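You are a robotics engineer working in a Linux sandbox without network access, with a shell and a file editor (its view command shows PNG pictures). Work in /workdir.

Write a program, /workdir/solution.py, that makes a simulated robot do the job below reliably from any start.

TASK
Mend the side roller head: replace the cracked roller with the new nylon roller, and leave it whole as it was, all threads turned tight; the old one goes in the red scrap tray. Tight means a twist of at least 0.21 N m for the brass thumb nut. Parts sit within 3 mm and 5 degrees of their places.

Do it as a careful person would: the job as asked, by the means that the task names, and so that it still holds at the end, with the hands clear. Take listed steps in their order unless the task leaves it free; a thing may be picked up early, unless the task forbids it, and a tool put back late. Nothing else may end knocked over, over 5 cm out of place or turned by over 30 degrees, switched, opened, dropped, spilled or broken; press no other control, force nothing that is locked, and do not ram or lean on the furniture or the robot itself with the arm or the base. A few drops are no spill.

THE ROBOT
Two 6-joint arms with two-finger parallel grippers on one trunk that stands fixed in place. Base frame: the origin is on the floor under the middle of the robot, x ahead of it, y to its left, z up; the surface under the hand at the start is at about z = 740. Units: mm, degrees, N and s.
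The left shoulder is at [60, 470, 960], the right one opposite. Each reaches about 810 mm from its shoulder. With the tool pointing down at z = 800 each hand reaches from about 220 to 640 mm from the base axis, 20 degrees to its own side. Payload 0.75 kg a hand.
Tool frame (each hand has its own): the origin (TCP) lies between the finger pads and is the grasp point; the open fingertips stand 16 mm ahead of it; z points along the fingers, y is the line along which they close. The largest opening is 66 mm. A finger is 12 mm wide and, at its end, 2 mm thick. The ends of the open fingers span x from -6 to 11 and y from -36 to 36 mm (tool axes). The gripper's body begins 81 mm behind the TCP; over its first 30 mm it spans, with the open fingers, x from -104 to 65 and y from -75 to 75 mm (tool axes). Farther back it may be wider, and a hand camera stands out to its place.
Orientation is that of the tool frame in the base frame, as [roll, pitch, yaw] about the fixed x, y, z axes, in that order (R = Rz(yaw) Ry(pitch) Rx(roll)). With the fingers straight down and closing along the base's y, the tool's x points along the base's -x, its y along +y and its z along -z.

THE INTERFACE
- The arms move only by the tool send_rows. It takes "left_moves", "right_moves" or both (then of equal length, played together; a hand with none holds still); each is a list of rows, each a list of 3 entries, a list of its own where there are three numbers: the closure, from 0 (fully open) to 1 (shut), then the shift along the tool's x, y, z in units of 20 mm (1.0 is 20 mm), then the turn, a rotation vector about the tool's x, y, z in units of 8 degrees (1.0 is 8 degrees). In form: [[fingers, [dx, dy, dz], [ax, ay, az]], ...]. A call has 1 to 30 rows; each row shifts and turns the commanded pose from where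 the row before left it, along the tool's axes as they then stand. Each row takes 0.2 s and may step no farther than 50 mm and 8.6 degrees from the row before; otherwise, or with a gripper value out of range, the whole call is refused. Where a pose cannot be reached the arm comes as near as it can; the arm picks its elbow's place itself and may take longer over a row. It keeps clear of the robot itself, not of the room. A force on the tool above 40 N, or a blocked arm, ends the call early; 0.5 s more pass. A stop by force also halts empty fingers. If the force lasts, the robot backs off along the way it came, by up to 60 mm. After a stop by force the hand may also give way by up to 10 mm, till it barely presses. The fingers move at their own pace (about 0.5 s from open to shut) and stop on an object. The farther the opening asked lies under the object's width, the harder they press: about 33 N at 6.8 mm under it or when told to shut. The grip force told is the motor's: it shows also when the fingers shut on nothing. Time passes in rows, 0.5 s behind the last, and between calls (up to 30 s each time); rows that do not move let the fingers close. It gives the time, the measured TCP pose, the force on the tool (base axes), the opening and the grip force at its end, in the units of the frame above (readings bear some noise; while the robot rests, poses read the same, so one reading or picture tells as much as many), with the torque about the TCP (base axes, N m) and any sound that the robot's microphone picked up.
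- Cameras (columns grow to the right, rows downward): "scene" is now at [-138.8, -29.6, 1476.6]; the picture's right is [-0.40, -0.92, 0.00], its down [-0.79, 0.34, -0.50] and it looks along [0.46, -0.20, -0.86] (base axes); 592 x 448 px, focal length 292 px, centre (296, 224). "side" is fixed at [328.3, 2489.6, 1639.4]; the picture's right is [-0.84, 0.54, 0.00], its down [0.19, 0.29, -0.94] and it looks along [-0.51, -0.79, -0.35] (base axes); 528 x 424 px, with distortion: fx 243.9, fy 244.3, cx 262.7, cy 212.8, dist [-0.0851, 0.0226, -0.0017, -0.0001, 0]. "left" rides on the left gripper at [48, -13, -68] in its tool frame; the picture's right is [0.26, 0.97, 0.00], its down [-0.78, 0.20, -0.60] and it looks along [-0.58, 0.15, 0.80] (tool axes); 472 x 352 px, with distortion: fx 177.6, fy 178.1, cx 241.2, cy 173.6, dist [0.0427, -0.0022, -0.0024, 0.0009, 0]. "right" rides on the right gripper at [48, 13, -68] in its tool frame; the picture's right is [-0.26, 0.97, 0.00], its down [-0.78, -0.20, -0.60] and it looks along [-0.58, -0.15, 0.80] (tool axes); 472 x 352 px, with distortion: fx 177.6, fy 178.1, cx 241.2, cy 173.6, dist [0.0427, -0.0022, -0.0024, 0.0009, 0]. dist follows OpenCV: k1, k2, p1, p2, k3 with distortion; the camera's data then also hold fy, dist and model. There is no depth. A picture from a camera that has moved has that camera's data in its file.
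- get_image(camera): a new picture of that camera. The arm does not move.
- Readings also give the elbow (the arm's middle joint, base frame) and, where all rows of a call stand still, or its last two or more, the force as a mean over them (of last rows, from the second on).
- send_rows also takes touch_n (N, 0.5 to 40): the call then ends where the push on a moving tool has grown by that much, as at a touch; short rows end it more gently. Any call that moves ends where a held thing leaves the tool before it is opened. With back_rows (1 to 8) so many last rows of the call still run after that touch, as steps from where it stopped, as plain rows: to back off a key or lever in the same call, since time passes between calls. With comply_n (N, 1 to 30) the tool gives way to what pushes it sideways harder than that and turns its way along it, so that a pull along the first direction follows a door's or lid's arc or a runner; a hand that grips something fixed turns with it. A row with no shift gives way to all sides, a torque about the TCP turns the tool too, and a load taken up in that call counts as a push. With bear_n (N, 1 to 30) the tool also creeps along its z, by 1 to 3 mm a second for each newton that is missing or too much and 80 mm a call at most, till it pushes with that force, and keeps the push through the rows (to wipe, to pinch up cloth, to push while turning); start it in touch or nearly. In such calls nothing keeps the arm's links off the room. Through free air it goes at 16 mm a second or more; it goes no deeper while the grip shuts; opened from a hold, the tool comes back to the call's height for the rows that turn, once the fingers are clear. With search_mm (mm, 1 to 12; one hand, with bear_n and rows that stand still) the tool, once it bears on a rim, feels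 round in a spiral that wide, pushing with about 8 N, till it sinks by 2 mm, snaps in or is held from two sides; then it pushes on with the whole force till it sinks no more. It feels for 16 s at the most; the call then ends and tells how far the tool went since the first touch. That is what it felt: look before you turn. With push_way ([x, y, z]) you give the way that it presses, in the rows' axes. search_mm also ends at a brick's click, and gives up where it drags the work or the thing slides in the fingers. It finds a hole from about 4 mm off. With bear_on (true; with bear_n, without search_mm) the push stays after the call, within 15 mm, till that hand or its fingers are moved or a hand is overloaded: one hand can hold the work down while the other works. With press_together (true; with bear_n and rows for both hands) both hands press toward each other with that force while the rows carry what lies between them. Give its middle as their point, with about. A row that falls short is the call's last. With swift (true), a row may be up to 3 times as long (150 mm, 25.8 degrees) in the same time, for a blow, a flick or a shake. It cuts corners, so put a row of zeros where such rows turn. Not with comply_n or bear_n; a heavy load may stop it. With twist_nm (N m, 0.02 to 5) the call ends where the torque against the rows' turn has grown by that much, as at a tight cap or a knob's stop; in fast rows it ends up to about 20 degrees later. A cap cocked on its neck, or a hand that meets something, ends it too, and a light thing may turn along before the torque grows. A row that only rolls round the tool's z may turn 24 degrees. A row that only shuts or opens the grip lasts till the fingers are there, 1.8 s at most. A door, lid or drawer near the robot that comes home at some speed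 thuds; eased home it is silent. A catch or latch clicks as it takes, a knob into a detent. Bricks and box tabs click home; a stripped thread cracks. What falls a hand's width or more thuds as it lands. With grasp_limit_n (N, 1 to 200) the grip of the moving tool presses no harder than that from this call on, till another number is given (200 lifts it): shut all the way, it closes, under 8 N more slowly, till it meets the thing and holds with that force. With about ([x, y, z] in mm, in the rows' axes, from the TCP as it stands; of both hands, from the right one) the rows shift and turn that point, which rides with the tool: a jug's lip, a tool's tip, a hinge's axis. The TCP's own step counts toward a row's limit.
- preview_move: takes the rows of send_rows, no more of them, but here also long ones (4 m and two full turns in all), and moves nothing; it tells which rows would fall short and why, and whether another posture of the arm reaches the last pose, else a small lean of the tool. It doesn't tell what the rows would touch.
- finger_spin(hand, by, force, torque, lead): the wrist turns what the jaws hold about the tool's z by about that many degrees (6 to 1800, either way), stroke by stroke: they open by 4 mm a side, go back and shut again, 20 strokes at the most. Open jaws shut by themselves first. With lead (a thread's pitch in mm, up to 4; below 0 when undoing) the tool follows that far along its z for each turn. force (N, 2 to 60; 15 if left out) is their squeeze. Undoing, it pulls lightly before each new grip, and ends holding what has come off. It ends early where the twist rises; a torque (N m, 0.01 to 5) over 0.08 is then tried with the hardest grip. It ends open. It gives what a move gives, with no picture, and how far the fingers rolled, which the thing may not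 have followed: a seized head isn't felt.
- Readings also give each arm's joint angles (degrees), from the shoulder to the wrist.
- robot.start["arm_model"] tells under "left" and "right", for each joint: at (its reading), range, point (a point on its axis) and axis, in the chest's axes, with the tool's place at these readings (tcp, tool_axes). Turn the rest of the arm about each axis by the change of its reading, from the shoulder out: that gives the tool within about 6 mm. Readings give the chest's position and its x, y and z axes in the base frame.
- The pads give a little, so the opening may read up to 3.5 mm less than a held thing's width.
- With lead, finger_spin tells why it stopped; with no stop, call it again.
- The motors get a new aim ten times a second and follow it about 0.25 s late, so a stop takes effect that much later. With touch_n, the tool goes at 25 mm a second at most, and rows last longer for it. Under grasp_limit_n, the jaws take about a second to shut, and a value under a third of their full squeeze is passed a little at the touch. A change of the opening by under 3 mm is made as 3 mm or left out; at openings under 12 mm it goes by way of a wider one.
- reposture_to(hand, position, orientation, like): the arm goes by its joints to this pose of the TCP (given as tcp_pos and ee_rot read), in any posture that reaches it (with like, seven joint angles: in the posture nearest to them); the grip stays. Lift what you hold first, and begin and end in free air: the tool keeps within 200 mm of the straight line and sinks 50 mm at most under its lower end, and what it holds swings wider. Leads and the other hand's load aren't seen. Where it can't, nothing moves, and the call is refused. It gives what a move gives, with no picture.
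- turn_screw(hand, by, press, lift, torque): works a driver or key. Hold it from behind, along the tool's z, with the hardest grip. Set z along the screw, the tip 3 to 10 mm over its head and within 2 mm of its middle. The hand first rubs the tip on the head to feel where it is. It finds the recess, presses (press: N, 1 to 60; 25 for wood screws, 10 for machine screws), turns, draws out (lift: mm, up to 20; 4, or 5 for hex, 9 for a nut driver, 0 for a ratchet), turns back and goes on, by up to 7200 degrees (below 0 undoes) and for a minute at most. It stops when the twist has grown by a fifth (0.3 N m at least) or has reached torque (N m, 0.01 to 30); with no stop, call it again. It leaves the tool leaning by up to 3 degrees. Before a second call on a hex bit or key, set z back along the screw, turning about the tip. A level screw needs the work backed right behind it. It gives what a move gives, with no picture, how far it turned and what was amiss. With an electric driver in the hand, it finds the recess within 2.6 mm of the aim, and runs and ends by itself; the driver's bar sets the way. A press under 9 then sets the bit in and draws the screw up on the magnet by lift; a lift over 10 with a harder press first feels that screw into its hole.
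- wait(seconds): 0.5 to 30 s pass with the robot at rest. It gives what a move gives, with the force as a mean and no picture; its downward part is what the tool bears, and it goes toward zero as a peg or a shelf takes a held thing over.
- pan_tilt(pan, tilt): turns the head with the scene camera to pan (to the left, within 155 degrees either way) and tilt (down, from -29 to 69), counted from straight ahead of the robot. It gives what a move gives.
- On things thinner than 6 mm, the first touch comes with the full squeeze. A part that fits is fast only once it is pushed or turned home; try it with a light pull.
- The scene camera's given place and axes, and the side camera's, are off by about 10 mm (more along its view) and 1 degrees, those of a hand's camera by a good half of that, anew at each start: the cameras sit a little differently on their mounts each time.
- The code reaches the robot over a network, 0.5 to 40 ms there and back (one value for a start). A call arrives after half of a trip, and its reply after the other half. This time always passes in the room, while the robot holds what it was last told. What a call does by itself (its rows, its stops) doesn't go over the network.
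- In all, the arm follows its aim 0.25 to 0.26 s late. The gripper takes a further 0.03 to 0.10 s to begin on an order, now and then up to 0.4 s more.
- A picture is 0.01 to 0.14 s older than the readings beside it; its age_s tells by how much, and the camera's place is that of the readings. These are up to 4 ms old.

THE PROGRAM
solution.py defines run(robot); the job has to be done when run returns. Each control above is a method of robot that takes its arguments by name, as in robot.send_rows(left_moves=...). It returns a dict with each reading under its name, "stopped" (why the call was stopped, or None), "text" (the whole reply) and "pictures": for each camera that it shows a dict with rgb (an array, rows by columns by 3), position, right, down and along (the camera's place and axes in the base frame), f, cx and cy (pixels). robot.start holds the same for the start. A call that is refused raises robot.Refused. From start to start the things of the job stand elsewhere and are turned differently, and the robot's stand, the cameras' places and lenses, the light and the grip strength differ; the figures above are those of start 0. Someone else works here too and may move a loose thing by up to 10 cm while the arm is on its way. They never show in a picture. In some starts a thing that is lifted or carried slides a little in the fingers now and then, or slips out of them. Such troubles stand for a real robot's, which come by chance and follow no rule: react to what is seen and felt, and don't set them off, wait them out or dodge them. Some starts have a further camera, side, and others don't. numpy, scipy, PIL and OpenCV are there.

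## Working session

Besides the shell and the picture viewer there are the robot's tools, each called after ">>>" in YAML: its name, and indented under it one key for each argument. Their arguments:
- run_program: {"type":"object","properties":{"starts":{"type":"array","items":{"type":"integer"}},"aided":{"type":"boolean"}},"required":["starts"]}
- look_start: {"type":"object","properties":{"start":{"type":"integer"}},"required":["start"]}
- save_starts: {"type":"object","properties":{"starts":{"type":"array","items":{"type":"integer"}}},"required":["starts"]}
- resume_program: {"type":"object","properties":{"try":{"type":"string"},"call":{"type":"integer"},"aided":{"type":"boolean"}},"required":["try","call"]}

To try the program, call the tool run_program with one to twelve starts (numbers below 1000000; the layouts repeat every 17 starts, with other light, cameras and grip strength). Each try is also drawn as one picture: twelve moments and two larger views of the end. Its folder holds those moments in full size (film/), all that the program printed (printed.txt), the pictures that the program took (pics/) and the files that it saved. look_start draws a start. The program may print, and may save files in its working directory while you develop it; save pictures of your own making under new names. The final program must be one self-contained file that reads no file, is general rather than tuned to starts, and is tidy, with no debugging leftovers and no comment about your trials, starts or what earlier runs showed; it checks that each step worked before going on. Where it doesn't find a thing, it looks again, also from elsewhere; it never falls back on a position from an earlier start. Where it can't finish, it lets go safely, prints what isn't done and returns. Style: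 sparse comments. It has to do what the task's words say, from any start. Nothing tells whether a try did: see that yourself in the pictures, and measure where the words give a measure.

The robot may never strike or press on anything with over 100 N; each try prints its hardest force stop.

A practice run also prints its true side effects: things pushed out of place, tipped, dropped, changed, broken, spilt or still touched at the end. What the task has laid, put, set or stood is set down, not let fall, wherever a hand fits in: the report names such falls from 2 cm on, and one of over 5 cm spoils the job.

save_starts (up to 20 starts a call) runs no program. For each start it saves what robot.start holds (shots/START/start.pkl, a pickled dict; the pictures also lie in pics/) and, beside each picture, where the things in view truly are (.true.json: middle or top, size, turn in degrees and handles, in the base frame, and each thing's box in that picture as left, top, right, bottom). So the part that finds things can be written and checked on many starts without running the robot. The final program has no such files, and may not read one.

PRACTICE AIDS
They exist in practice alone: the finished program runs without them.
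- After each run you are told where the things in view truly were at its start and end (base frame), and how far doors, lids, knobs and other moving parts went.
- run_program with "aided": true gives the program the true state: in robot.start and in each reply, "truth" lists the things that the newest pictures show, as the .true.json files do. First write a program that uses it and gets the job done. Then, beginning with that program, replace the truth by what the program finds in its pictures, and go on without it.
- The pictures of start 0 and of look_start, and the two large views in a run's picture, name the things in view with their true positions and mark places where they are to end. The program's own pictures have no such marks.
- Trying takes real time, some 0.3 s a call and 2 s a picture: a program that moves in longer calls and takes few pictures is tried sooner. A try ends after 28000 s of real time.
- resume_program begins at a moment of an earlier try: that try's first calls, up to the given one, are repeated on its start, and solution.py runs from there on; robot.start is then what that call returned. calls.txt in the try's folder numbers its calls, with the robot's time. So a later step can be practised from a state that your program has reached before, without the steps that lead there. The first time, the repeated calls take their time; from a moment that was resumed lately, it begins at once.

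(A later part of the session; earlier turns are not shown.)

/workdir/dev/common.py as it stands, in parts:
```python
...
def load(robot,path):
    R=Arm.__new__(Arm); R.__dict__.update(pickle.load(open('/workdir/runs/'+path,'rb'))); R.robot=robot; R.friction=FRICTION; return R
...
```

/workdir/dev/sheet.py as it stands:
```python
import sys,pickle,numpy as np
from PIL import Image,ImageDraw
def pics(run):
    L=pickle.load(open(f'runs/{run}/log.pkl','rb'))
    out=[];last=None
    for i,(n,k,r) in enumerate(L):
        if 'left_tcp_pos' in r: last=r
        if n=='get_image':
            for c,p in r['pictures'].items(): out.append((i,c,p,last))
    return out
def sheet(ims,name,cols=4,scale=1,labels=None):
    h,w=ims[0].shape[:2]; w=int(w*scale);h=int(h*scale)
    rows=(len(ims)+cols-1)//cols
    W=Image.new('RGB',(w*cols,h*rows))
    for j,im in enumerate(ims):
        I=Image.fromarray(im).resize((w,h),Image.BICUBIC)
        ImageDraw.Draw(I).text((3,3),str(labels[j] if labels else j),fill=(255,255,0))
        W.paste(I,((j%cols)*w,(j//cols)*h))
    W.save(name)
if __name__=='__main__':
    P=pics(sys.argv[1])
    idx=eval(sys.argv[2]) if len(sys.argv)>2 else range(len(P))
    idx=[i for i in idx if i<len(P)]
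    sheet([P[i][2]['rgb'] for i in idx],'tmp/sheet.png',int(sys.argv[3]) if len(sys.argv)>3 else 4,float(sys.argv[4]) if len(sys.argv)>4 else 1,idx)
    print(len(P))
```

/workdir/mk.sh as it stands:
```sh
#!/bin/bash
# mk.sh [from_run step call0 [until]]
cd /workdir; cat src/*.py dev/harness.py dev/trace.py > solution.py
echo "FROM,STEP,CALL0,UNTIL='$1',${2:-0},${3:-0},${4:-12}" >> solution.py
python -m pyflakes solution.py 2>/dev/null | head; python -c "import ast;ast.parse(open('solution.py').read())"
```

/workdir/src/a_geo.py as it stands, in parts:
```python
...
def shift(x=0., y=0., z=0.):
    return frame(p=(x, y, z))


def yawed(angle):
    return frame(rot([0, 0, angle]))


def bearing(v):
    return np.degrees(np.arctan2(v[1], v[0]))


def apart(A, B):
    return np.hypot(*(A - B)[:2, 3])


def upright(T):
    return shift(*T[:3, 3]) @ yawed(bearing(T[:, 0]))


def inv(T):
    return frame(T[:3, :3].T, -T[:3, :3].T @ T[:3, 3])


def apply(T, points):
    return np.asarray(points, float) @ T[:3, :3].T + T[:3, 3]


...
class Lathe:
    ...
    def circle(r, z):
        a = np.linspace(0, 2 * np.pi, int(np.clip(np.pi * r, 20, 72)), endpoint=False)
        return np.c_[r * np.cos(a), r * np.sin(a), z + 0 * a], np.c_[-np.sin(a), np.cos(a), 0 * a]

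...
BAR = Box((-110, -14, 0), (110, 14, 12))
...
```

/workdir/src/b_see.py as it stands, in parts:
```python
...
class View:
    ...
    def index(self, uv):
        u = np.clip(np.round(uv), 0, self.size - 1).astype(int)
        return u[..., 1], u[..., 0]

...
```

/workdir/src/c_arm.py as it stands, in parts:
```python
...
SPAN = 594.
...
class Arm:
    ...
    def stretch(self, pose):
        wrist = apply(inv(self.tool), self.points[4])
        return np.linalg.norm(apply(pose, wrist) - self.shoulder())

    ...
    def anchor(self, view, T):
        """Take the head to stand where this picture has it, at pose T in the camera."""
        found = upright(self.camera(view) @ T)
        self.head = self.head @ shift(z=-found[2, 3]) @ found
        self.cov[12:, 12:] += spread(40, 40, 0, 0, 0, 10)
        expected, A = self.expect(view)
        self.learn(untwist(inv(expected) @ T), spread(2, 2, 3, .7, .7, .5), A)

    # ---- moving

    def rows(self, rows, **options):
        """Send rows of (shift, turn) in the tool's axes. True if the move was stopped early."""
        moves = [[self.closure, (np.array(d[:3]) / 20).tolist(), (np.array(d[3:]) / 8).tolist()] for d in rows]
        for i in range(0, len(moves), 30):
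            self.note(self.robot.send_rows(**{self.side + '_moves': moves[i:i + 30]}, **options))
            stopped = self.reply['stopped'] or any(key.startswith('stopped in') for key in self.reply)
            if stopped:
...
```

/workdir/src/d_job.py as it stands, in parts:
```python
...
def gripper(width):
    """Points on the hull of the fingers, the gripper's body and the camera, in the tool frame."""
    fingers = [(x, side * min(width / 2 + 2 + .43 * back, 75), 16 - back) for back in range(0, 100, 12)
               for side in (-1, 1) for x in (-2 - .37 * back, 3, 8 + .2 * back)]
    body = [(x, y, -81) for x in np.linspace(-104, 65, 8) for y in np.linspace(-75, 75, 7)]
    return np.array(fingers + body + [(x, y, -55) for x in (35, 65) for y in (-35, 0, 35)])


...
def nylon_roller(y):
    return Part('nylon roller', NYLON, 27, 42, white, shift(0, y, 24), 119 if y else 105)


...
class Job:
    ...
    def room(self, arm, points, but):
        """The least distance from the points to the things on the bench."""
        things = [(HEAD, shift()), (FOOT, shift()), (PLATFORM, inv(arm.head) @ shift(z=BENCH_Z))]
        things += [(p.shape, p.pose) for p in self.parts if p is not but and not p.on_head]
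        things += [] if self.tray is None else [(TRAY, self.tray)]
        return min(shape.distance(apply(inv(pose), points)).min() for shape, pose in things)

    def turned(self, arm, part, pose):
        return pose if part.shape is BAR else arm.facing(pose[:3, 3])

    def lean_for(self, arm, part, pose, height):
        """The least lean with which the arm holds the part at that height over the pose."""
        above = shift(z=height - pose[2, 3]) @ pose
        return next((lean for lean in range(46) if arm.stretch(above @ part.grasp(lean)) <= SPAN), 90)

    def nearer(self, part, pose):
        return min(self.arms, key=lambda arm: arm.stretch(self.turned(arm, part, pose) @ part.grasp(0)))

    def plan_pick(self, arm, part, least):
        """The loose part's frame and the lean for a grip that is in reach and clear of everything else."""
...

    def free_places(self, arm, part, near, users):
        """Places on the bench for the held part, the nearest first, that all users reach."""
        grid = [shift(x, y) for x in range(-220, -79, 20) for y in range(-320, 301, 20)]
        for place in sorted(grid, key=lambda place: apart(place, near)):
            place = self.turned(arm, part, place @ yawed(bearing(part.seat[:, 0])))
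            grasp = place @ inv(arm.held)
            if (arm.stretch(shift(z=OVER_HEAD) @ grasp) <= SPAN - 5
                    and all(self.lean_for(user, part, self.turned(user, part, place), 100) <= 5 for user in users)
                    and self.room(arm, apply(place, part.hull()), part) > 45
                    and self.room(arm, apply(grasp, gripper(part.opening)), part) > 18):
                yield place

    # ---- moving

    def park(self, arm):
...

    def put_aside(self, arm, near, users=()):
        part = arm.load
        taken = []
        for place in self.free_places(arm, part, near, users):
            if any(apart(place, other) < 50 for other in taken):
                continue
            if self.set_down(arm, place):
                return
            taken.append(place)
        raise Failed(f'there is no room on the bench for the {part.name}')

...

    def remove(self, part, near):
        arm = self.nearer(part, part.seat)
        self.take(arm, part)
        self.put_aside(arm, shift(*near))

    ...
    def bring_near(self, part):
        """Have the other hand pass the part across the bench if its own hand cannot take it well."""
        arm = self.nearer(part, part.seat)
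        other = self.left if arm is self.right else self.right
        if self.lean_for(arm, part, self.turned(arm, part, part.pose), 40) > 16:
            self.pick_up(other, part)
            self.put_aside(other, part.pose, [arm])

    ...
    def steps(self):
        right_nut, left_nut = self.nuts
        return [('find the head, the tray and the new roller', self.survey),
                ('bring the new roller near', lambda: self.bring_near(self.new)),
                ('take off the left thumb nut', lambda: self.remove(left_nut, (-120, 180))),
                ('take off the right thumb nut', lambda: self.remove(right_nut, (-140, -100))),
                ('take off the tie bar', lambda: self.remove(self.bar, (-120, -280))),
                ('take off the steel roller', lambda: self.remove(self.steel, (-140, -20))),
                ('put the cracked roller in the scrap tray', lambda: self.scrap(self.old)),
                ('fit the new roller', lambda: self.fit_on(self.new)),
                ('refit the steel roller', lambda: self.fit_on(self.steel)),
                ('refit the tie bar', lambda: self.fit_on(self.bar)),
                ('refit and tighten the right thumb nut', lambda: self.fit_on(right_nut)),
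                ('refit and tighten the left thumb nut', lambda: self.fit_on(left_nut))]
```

View /workdir/tmp/sheet.png

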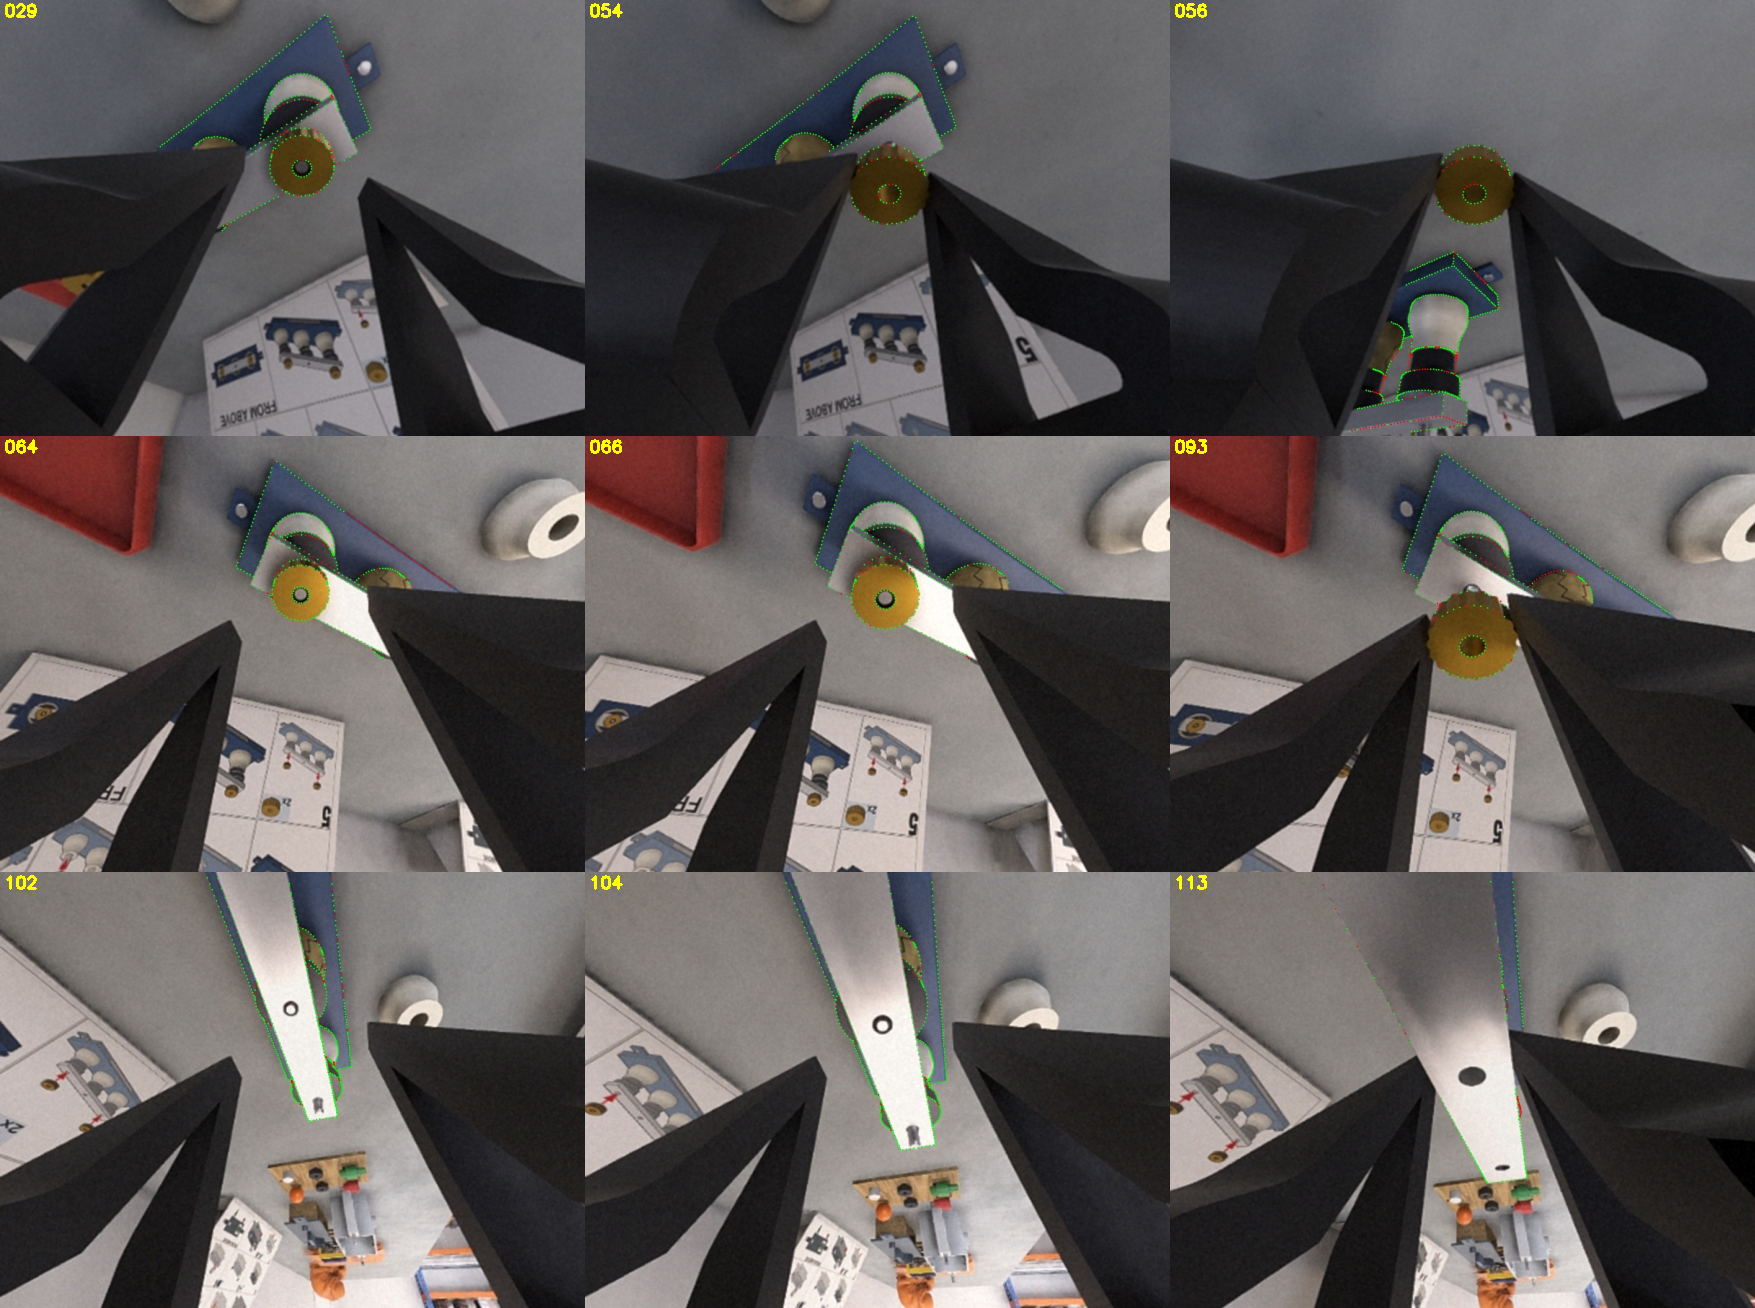

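```bash
cd /workdir; ls shots | head -30; ls shots/0 shots/0/pics; cat tmp/lib.py; python - <<'E'
import pickle
L=pickle.load(open('runs/018_start0/log.pkl','rb'))
t=[r['truth'] for n,k,r in L if r.get('truth')][-1]
t=t if isinstance(t,list) else t['things']
for a in t: print({k:v for k,v in a.items() if k not in('box',)})
E
```

```text
0
1
10
11
12
13
14
15
16
2
3
4
5
6
7
8
9
shots/0:
pics
start.pkl

shots/0/pics:
000_left.json
000_left.png
000_left.true.json
000_right.json
000_right.png
000_right.true.json
000_scene.json
000_scene.png
000_scene.true.json
000_side.json
000_side.png
000_side.true.json
import sys,pickle,types,time,glob
exec(''.join(open('/workdir/src/'+f).read() for f in('a_geo.py','b_see.py','c_arm.py')))
np.set_printoptions(precision=2,suppress=True,linewidth=200)
def replay(run):
    """yield (index, arm, view, truth) for each picture; mounts from the first two pictures of each arm"""
    L=pickle.load(open(f'/workdir/runs/{run}/log.pkl','rb')); rob=types.SimpleNamespace(start=L[0][2])
    arms={s:Arm(rob,s) for s in('left','right')}; first={'left':[],'right':[]}; truth={}
    for n,k,r in L:
        t=r.get('truth') or []; t=t if isinstance(t,list) else t['things']
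        for a in t:
            c=a.get('centre')
            if c: truth[a['name']+('' if a['name']!='nylon roller' or c[2]>770 else ' new')]=c
    for i,(n,k,r) in enumerate(L[1:],1):
        if n!='get_image':
            for a in arms.values(): a.note(r)
            continue
        a=arms[k['camera']]; rob.get_image=lambda camera: r; v=a.look(); first[a.side].append(v)
        if len(first[a.side])==2: a.mount,q=find_mount(first[a.side],a.given); v.hide_fingers(a.mount)
        if len(first[a.side])>=2: yield i,a,v,truth
def head_bodies(nuts=(0,2),bar=True):
    b=[(BASE,shift())]+[(NYLON,shift(0,y,24)) for y in POSTS]+[(STEEL,shift(0,y,64)) for y in POSTS]
    if bar: b.append((BAR,shift(z=93)))
    return b+[(NUT,shift(0,POSTS[i],105)) for i in nuts]
def draw(view,uv=None,agrees=None,img=None):
    img=view.rgb.copy() if img is None else img
    if uv is not None:
        for i,(u,v) in enumerate(np.clip(uv.round().astype(int),0,view.size-1)): img[v,u]=(0,255,0) if agrees is None or agrees[i] else (255,0,0)
    return img
sys.path.insert(0,'/workdir/dev')
from sheet import sheet
{'name': 'nylon roller', 'centre': [450.0, 65.0, 784.0], 'size': [56.0, 56.0, 40.0], 'yaw': -90.0, 'tilt': 0, 'foot_top_z': [764.0, 804.0]}
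{'name': 'steel roller', 'centre': [450.0, 65.0, 818.0], 'size': [46.0, 46.0, 28.0], 'yaw': -90.0, 'tilt': 0, 'foot_top_z': [804.0, 832.0]}
{'name': 'nylon roller', 'centre': [344.0, 52.0, 760.0], 'size': [56.0, 56.0, 40.0], 'yaw': 110.0, 'tilt': 0, 'foot_top_z': [740.0, 780.0]}
{'name': 'steel roller', 'centre': [450.0, -20.0, 818.0], 'size': [46.0, 46.0, 28.0], 'yaw': -90.0, 'tilt': 0, 'foot_top_z': [804.0, 832.0]}
{'name': 'nylon roller', 'centre': [450.0, -105.0, 784.0], 'size': [56.0, 56.0, 40.0], 'yaw': -90.0, 'tilt': 0, 'foot_top_z': [764.0, 804.0]}
{'name': 'steel roller', 'centre': [450.0, -105.0, 818.0], 'size': [46.0, 46.0, 28.0], 'yaw': -90.0, 'tilt': 0, 'foot_top_z': [804.0, 832.0]}
{'name': 'tie bar', 'centre': [447.0, -21.0, 879.0], 'size': [220.0, 28.0, 12.0], 'yaw': -90.0, 'tilt': 6, 'foot_top_z': [861.0, 897.0]}
{'name': 'brass thumb nut', 'centre': [332.0, 178.0, 748.0], 'size': [30.0, 30.0, 16.0], 'yaw': 135.0, 'tilt': 0, 'foot_top_z': [740.0, 756.0]}
{'name': 'brass thumb nut', 'centre': [330.0, -220.0, 748.0], 'size': [30.0, 30.0, 16.0], 'yaw': 135.0, 'tilt': 0, 'foot_top_z': [740.0, 756.0]}
{'name': 'cracked roller', 'centre': [450.0, -20.0, 784.0], 'size': [56.0, 56.0, 40.0], 'yaw': -90.0, 'tilt': 0, 'foot_top_z': [764.0, 804.0]}
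{'name': 'former scrap', 'top': [465.0, -295.0, 744.0], 'size': [134.0, 114.0], 'yaw': -90.0}
{'name': 'hose spigot', 'centre': [433.0, 386.0, 765.0], 'size': [26.0, 26.0, 54.0], 'yaw': -90.0, 'tilt': 90, 'foot_top_z': [752.0, 778.0]}
{'name': 'red scrap tray', 'centre': [465.0, -295.0, 755.0], 'size': [140.0, 120.0, 30.0], 'yaw': -90.0, 'tilt': 0, 'foot_top_z': [740.0, 770.0]}
{'name': 'drain plug', 'centre': [443.0, 458.0, 765.0], 'size': [26.0, 26.0, 35.0], 'yaw': -90.0, 'tilt': 90, 'foot_top_z': [752.0, 778.0]}
{'name': 'roller leaflet', 'centre': [774.0, -105.0, 873.0], 'size': [420.0, 193.0, 265.0], 'yaw': -80.0, 'tilt': 0, 'foot_top_z': [740.0, 1005.0]}
{'name': 'black thumb nut', 'centre': [510.0, 386.0, 756.0], 'size': [30.0, 30.0, 16.0], 'yaw': 90.0, 'tilt': 0, 'foot_top_z': [748.0, 764.0]}
```

```bash
cd /workdir; cat > tmp/ortho.py <<'E'
import pickle,numpy as np,cv2
ims=[]
for s in (0,2,5,6,7,9):
    st=pickle.load(open(f'shots/{s}/start.pkl','rb')); p=st['pictures']['scene']
    X,Y=np.mgrid[900:50:-2.5,700:-800:-2.5]
    P=np.stack([X,Y,740+0*X],-1)-p['position']
    c=np.stack([P@np.array(p[k]) for k in('right','down','along')],-1)
    u=c[...,0]/c[...,2]*p['f']+p['cx']; v=c[...,1]/c[...,2]*p['f']+p['cy']
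    im=cv2.remap(p['rgb'],u.astype('f4'),v.astype('f4'),cv2.INTER_CUBIC)
    for x in range(100,900,100):
        for y in range(-700,700,100): cv2.circle(im,(int((700-y)/2.5),int((900-x)/2.5)),1 if y else 2,(255,255,0),-1)
    ims.append(im)
cv2.imwrite('tmp/sheet.png',np.vstack([np.hstack(ims[i:i+2]) for i in(0,2,4)])[...,::-1])
E
python tmp/ortho.py
```

```text
(no output)
```

View /workdir/tmp/sheet.png

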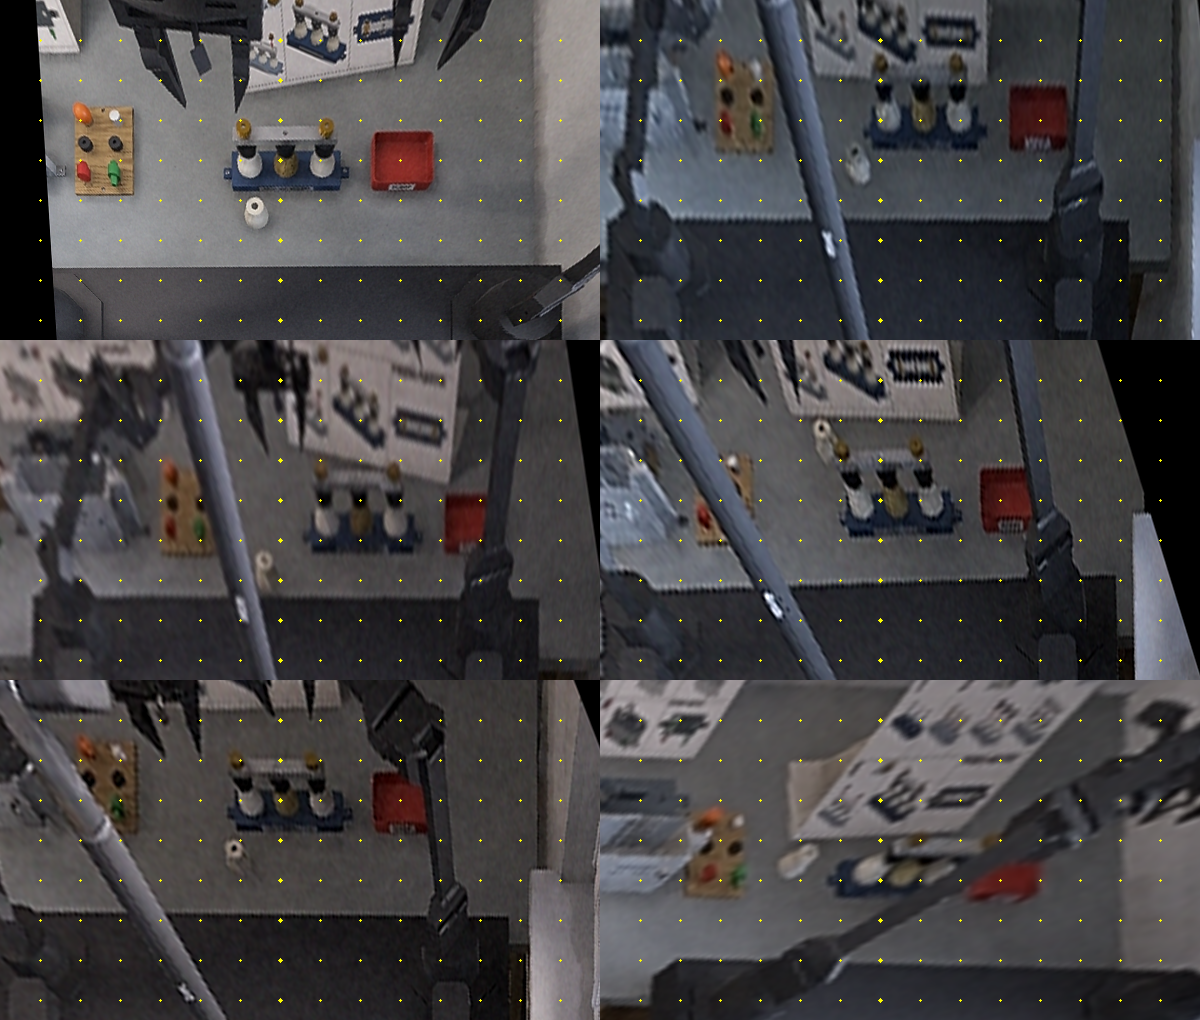

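```bash
cd /workdir; python - <<'E'
import re
s=open('src/d_job.py').read()
a=s.index("    def free_places("); b=s.index("    # ---- moving")
s=s[:a]+'''    def free_places(self, arm, part, near, users):
        """Places on the bench for the held part, the nearest first, that all users reach."""
        yaws = (0,) if part.shape is BAR else (0, 25, -25, 50, -50)
        grid = [(shift(x, y), yaw) for x in range(-220, -79, 15) for y in range(-400, 301, 20) for yaw in yaws]
        for spot, yaw in sorted(grid, key=lambda entry: apart(entry[0], near) + abs(entry[1]) / 3):
            place = self.turned(arm, part, spot @ upright(shift(*-part.seat[:3, 3]) @ part.seat)) @ yawed(yaw)
            grasp, hull = place @ inv(arm.held), apply(place, part.hull())
            if (hull[:, 1].min() > -425 and arm.stretch(shift(z=60) @ grasp) <= SPAN - 5
                    and self.room(arm, hull, part) > 45
                    and self.room(arm, apply(grasp, gripper(part.opening)), part) > 18
                    and all(self.lean_for(user, part, self.turned(user, part, place), 100) <= 5 for user in users)):
                yield place

'''+s[b:]
s=s.replace("spot @ upright(shift(*-part.seat[:3, 3]) @ part.seat))","spot @ yawed(bearing(part.seat[:, 0])))")
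s=s.replace("self.remove(right_nut, (-140, -100))","self.remove(right_nut, (-130, -130))").replace("self.remove(self.bar, (-120, -280))","self.remove(self.bar, (-130, -300))").replace("self.remove(self.steel, (-140, -20))","self.remove(self.steel, (-130, -50))")
open('src/d_job.py','w').write(s)
E
cat > tmp/plan.py <<'E'
import pickle,types,time
exec(''.join(open('/workdir/src/'+f).read() for f in('a_geo.py','b_see.py','c_arm.py','d_job.py')))
np.set_printoptions(precision=0,suppress=True,linewidth=200)
H={0:(450,-20),4:(450,-20),8:(450,-20),9:(450,-20),11:(450,-20),2:(500,-120),5:(450,-170),7:(500,-70),16:(500,-70)}
N=[(344,52),(576,161),(403,45),(286,33),(471,291),(338,68),(617,103),(378,53),(304,-39),(483,229),(303,232),(350,74),(338,94),(400,114),(333,153),(466,149),(541,160)]
for s in range(17):
    rob=types.SimpleNamespace(start=pickle.load(open(f'shots/{s}/start.pkl','rb')))
    j=Job(rob); h=H.get(s,(450,-70))
    for a in j.arms: a.head=shift(*h,740)
    j.tray=shift(15,-275); j.old,j.new,j.steel=j.nylons[1],nylon_roller(0.),j.steels[1]; j.new.on_head=False; j.new.pose=shift(N[s][0]-h[0],N[s][1]-h[1]); j.parts.append(j.new)
    out=[f'{s} {h} new{j.new.pose[:2,3]}']; t=time.time()
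    def park(arm,part,near,lean,users=()):
        arm.held=inv(part.grasp(lean)); part.on_head=False
        p=next(j.free_places(arm,part,near,users),None)
        if p is None: out.append('NO ROOM '+part.name); return
        part.pose=p; out.append(f'{arm.side[0]}{lean}{p[:2,3]}')
    try:
        arm=j.nearer(j.new,j.new.seat); other=j.left if arm is j.right else j.right
        if j.lean_for(arm,j.new,j.turned(arm,j.new,j.new.pose),40)>16:
            pose,lean=j.plan_pick(other,j.new,0); park(other,j.new,j.new.pose,lean,[arm]); out[-1]='PASS '+out[-1]
        for part,near in ((j.nuts[1],(-120,180)),(j.nuts[0],(-130,-130)),(j.bar,(-130,-300)),(j.steel,(-130,-50))):
            arm=j.nearer(part,part.seat); park(arm,part,shift(*near),j.lean_for(arm,part,j.turned(arm,part,part.seat),part.rim+20))
        out.append('| picks')
        for part in (j.new,j.steel,j.bar,*j.nuts):
            arm=j.nearer(part,part.seat); least=j.lean_for(arm,part,j.turned(arm,part,part.seat),part.rim+26)
            pose,lean=j.plan_pick(arm,part,least); out.append(f'{least}>{lean}'); part.on_head=True
    except Failed as e: out.append(str(e))
    print(*out,f'{time.time()-t:.1f}s')
E
python tmp/plan.py
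```

```text
0 (450, -20) new[-106.   72.] l0[-130.  180.] r0[-145. -120.] r7[-130. -300.] r5[-145.  -20.] | picks 6>12 5>5 8>8 0>0 0>0 0.1s
1 (450, -70) new[126. 231.] PASS l4[-130.  120.] l7[-115.  220.] r0[-130. -140.] NO ROOM tie bar r0[-145.  -40.] | picks 0>0 0>0 the tie bar lies where the right hand cannot take it 0.6s
2 (500, -120) new[-97. 165.] r12[-175.  220.] r0[-130. -120.] r0[-130. -300.] r0[-160.  -40.] | picks 0>10 0>0 0>0 0>0 12>12 0.1s
3 (450, -70) new[-164.  103.] l7[-115.  200.] r0[-130. -140.] NO ROOM tie bar r0[-145.  -40.] | picks 0>0 0>0 the tie bar lies where the right hand cannot take it 0.2s
4 (450, -20) new[ 21. 311.] PASS l0[-160.  100.] l0[-115.  200.] r0[-145. -120.] r7[-130. -300.] r5[-145.  -20.] | picks 6>6 5>5 8>8 0>0 0>0 0.8s
5 (450, -170) new[-112.  238.] r0[-130.  140.] r0[-145. -140.] NO ROOM tie bar r0[-130.  -40.] | picks 0>6 0>0 the tie bar lies where the right hand cannot take it 0.2s
6 (450, -70) new[167. 173.] PASS l22[-115.  120.] l7[-115.  220.] r0[-130. -140.] NO ROOM tie bar r0[-145.  -40.] | picks 0>0 0>0 the tie bar lies where the right hand cannot take it 0.4s
7 (500, -70) new[-122.  123.] l16[-115.  220.] r0[-130. -140.] r7[-190. -300.] r5[-145.  -40.] | picks 6>6 5>5 8>8 0>0 16>16 0.1s
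8 (450, -20) new[-146.  -19.] l0[-130.  180.] r0[-145. -120.] r7[-130. -300.] r5[-130.   80.] | picks 6>6 5>5 8>8 0>0 0>0 0.3s
9 (450, -20) new[ 33. 249.] PASS l0[-160.  100.] l0[-115.  200.] r0[-145. -120.] r7[-130. -300.] r5[-145.  -20.] | picks 6>6 5>5 8>8 0>0 0>0 1.0s
10 (450, -70) new[-147.  302.] PASS l0[-145.  140.] l7[-100.  220.] r0[-130. -140.] NO ROOM tie bar r0[-145.  -40.] | picks 0>2 0>0 the tie bar lies where the right hand cannot take it 0.9s
11 (450, -20) new[-100.   94.] l0[-130.  180.] r0[-145. -120.] r7[-130. -300.] r5[-145.  -20.] | picks 6>12 5>5 8>8 0>0 0>0 0.1s
12 (450, -70) new[-112.  164.] l7[-115.  260.] r0[-130. -140.] NO ROOM tie bar r0[-145.  -40.] | picks 0>12 0>0 the tie bar lies where the right hand cannot take it 0.3s
13 (450, -70) new[-50. 184.] PASS l8[-130.  140.] l7[-85. 220.] r0[-130. -140.] NO ROOM tie bar r0[-145.  -40.] | picks 0>4 0>0 the tie bar lies where the right hand cannot take it 0.5s
14 (450, -70) new[-117.  223.] PASS l0[-145.  140.] l7[-100.  220.] r0[-130. -140.] NO ROOM tie bar r0[-145.  -40.] | picks 0>2 0>0 the tie bar lies where the right hand cannot take it 0.9s
15 (450, -70) new[ 16. 219.] PASS l0[-130.  140.] l7[-85. 220.] r0[-130. -140.] NO ROOM tie bar r0[-145.  -40.] | picks 0>4 0>0 the tie bar lies where the right hand cannot take it 0.8s
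16 (500, -70) new[ 41. 230.] PASS l0[-145.  120.] l16[-100.  200.] r0[-130. -140.] r7[-190. -300.] r5[-145.  -40.] | picks 6>6 5>5 8>8 0>0 16>16 0.9s
```

```bash
cd /workdir; python - <<'E'
s=open('src/d_job.py').read()
a=s.index("    def free_places("); b=s.index("    # ---- moving")
s=s[:a]+'''    def free_places(self, arm, part, users):
        """Places on the bench for the held part that all users reach. The far right is kept for the bar."""
        yaws, first = ((0,), -300) if part.shape is BAR else ((0, 25, -25, 50, -50), -120)
        near = shift(-140, first if arm is self.right else 200)
        grid = [(shift(x, y), yaw) for x in range(-220, -79, 15) for y in range(first, 301, 20) for yaw in yaws]
        for spot, yaw in sorted(grid, key=lambda entry: apart(entry[0], near) + abs(entry[1]) / 3):
            place = self.turned(arm, part, spot @ yawed(bearing(part.seat[:, 0]))) @ yawed(yaw)
            grasp = place @ inv(arm.held)
            if (arm.stretch(shift(z=60) @ grasp) <= SPAN - 5
                    and self.room(arm, apply(place, part.hull()), part) > 45
                    and self.room(arm, apply(grasp, gripper(part.opening)), part) > 18
                    and all(self.lean_for(user, part, self.turned(user, part, place), 100) <= 5 for user in users)):
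                yield place

'''+s[b:]
s=s.replace("def put_aside(self, arm, near, users=()):","def put_aside(self, arm, users=()):").replace("self.free_places(arm, part, near, users)","self.free_places(arm, part, users)")
s=s.replace("def remove(self, part, near):","def remove(self, part):").replace("self.put_aside(arm, shift(*near))","self.put_aside(arm)").replace("self.put_aside(other, part.pose, [arm])","self.put_aside(other, [arm])")
import re
s=re.sub(r"self.remove\(([\w.]+), \([-\d, ]+\)\)",r"self.remove(\1)",s)
open('src/d_job.py','w').write(s)
t=open('tmp/plan.py').read().replace("j.free_places(arm,part,near,users)","j.free_places(arm,part,users)")
open('tmp/plan.py','w').write(t)
E
python tmp/plan.py; ./mk.sh 018_start0 3 60 12
```

```text
0 (450, -20) new[-106.   72.] l0[-130.  200.] r0[-145. -120.] r7[-145. -300.] r5[-145.  -20.] | picks 6>12 5>5 8>8 0>0 0>0 0.1s
1 (450, -70) new[126. 231.] PASS l4[-145.  140.] l7[-100.  220.] r0[-130. -120.] r0[-145. -300.] r0[-160.  -40.] | picks 0>2 0>0 0>0 0>0 7>7 0.4s
2 (500, -120) new[-97. 165.] r12[-145. -120.] r0[-190.  -60.] r0[-145. -300.] r0[-130.    0.] | picks 0>10 0>0 0>0 0>0 12>12 0.2s
3 (450, -70) new[-164.  103.] l7[-130.  200.] r0[-130. -120.] r0[-145. -300.] r0[-160.  -40.] | picks 0>0 0>0 0>0 0>0 7>7 0.1s
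4 (450, -20) new[ 21. 311.] PASS l0[-160.  100.] l0[-130.  200.] r0[-145. -120.] r7[-145. -300.] r5[-145.  -20.] | picks 6>6 5>5 8>8 0>0 0>0 0.6s
5 (450, -170) new[-112.  238.] r0[-145. -120.] r0[-145.  -40.] r0[-145. -300.] r0[-145.   60.] | picks 0>6 0>0 0>0 0>0 0>0 0.2s
6 (450, -70) new[167. 173.] PASS l22[-145.  140.] l7[-100.  220.] r0[-130. -120.] r0[-145. -300.] r0[-160.  -40.] | picks 0>2 0>0 0>0 0>0 7>7 0.3s
7 (500, -70) new[-122.  123.] l16[-145.  220.] r0[-145. -120.] r7[-145. -300.] r5[-175.  -40.] | picks 6>6 5>5 8>8 0>2 16>16 0.1s
8 (450, -20) new[-146.  -19.] l0[-130.  200.] r0[-145. -120.] r7[-145. -300.] r5[-145.   80.] | picks 6>6 5>5 8>8 0>0 0>0 0.3s
9 (450, -20) new[ 33. 249.] PASS l0[-160.  100.] l0[-130.  200.] r0[-145. -120.] r7[-145. -300.] r5[-145.  -20.] | picks 6>6 5>5 8>8 0>0 0>0 0.7s
10 (450, -70) new[-147.  302.] PASS l0[-145.  140.] l7[-100.  220.] r0[-130. -120.] r0[-145. -300.] r0[-160.  -40.] | picks 0>2 0>0 0>0 0>0 7>7 0.4s
11 (450, -20) new[-100.   94.] l0[-130.  200.] r0[-145. -120.] r7[-145. -300.] r5[-145.  -20.] | picks 6>12 5>5 8>8 0>0 0>0 0.2s
12 (450, -70) new[-112.  164.] l7[-115.  260.] r0[-130. -120.] r0[-145. -300.] r0[-160.  -40.] | picks 0>12 0>0 0>0 0>0 7>7 0.2s
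13 (450, -70) new[-50. 184.] PASS l8[-145.  140.] l7[-100.  220.] r0[-130. -120.] r0[-145. -300.] r0[-160.  -40.] | picks 0>2 0>0 0>0 0>0 7>7 0.4s
14 (450, -70) new[-117.  223.] PASS l0[-145.  140.] l7[-100.  220.] r0[-130. -120.] r0[-145. -300.] r0[-160.  -40.] | picks 0>2 0>0 0>0 0>0 7>7 0.4s
15 (450, -70) new[ 16. 219.] PASS l0[-145.  140.] l7[-100.  220.] r0[-130. -120.] r0[-145. -300.] r0[-160.  -40.] | picks 0>2 0>0 0>0 0>0 7>7 0.5s
16 (500, -70) new[ 41. 230.] PASS l0[-190.  140.] l16[-145.  220.] r0[-145. -120.] r7[-145. -300.] r5[-175.  -40.] | picks 6>6 5>5 8>8 0>2 16>16 0.6s
```

>>> resume_program:
  try: "018_start0"
  call: 60
  aided: true

```text
start 0: the program ran to its end; ended at 446 s after 206 calls; force stops 0; side effects: none; picture: runs/019_start0/film.png
truly, at the start (base frame, mm): nylon roller middle [450.0, 65.0, 784.0], turned -90.0 degrees; steel roller middle [450.0, 65.0, 818.0], turned -90.0 degrees; nylon roller middle [344.0, 52.0, 760.0], turned 110.0 degrees; steel roller middle [450.0, -20.0, 818.0], turned -90.0 degrees; nylon roller middle [450.0, -105.0, 784.0], turned -90.0 degrees; steel roller middle [450.0, -105.0, 818.0], turned -90.0 degrees; tie bar middle [450.0, -20.0, 839.0], turned -90.0 degrees; brass thumb nut middle [450.0, 65.0, 853.0], turned -90.0 degrees; brass thumb nut middle [450.0, -105.0, 853.0], turned -90.0 degrees; cracked roller middle [450.0, -20.0, 784.0], turned -90.0 degrees; former scrap top [465.0, -295.0, 744.0], turned -90.0 degrees; red scrap tray middle [465.0, -295.0, 755.0], turned -90.0 degrees; roller leaflet middle [774.0, -105.0, 873.0], turned -80.0 degrees
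truly, at the end (base frame, mm): nylon roller middle [450.0, 65.0, 784.0], turned -90.0 degrees; steel roller middle [450.0, 65.0, 818.0], turned -90.0 degrees; nylon roller middle [450.0, -20.0, 784.0], turned 123.0 degrees; steel roller middle [450.0, -20.0, 818.0], turned -86.0 degrees; nylon roller middle [450.0, -105.0, 784.0], turned -90.0 degrees; steel roller middle [450.0, -105.0, 818.0], turned -90.0 degrees; tie bar middle [307.0, -341.0, 746.0], turned -87.0 degrees; brass thumb nut middle [332.0, 178.0, 748.0], turned 135.0 degrees; brass thumb nut middle [321.0, -139.0, 748.0], turned -128.0 degrees; cracked roller middle [461.0, -295.0, 764.0], turned -114.0 degrees; former scrap top [465.0, -295.0, 744.0], turned -90.0 degrees; red scrap tray middle [465.0, -295.0, 755.0], turned -90.0 degrees; hose spigot middle [433.0, 386.0, 765.0], turned -90.0 degrees; drain plug middle [443.0, 458.0, 765.0], turned -90.0 degrees; black thumb nut middle [510.0, 386.0, 756.0], turned 90.0 degrees; black thumb nut middle [510.0, 458.0, 756.0], turned 90.0 degrees
lution.py", line 602, in follow
    before, q = q, self.joints(pose, q)
                   ~~~~~~~~~~~^^^^^^^^^
  File "solution.py", line 513, in joints
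    raise Failed(f'the {self.side} arm does not reach {pose[:3, 3].round()}')
<run_path>.Failed: the right arm does not reach [-149. -306.  153.]
```

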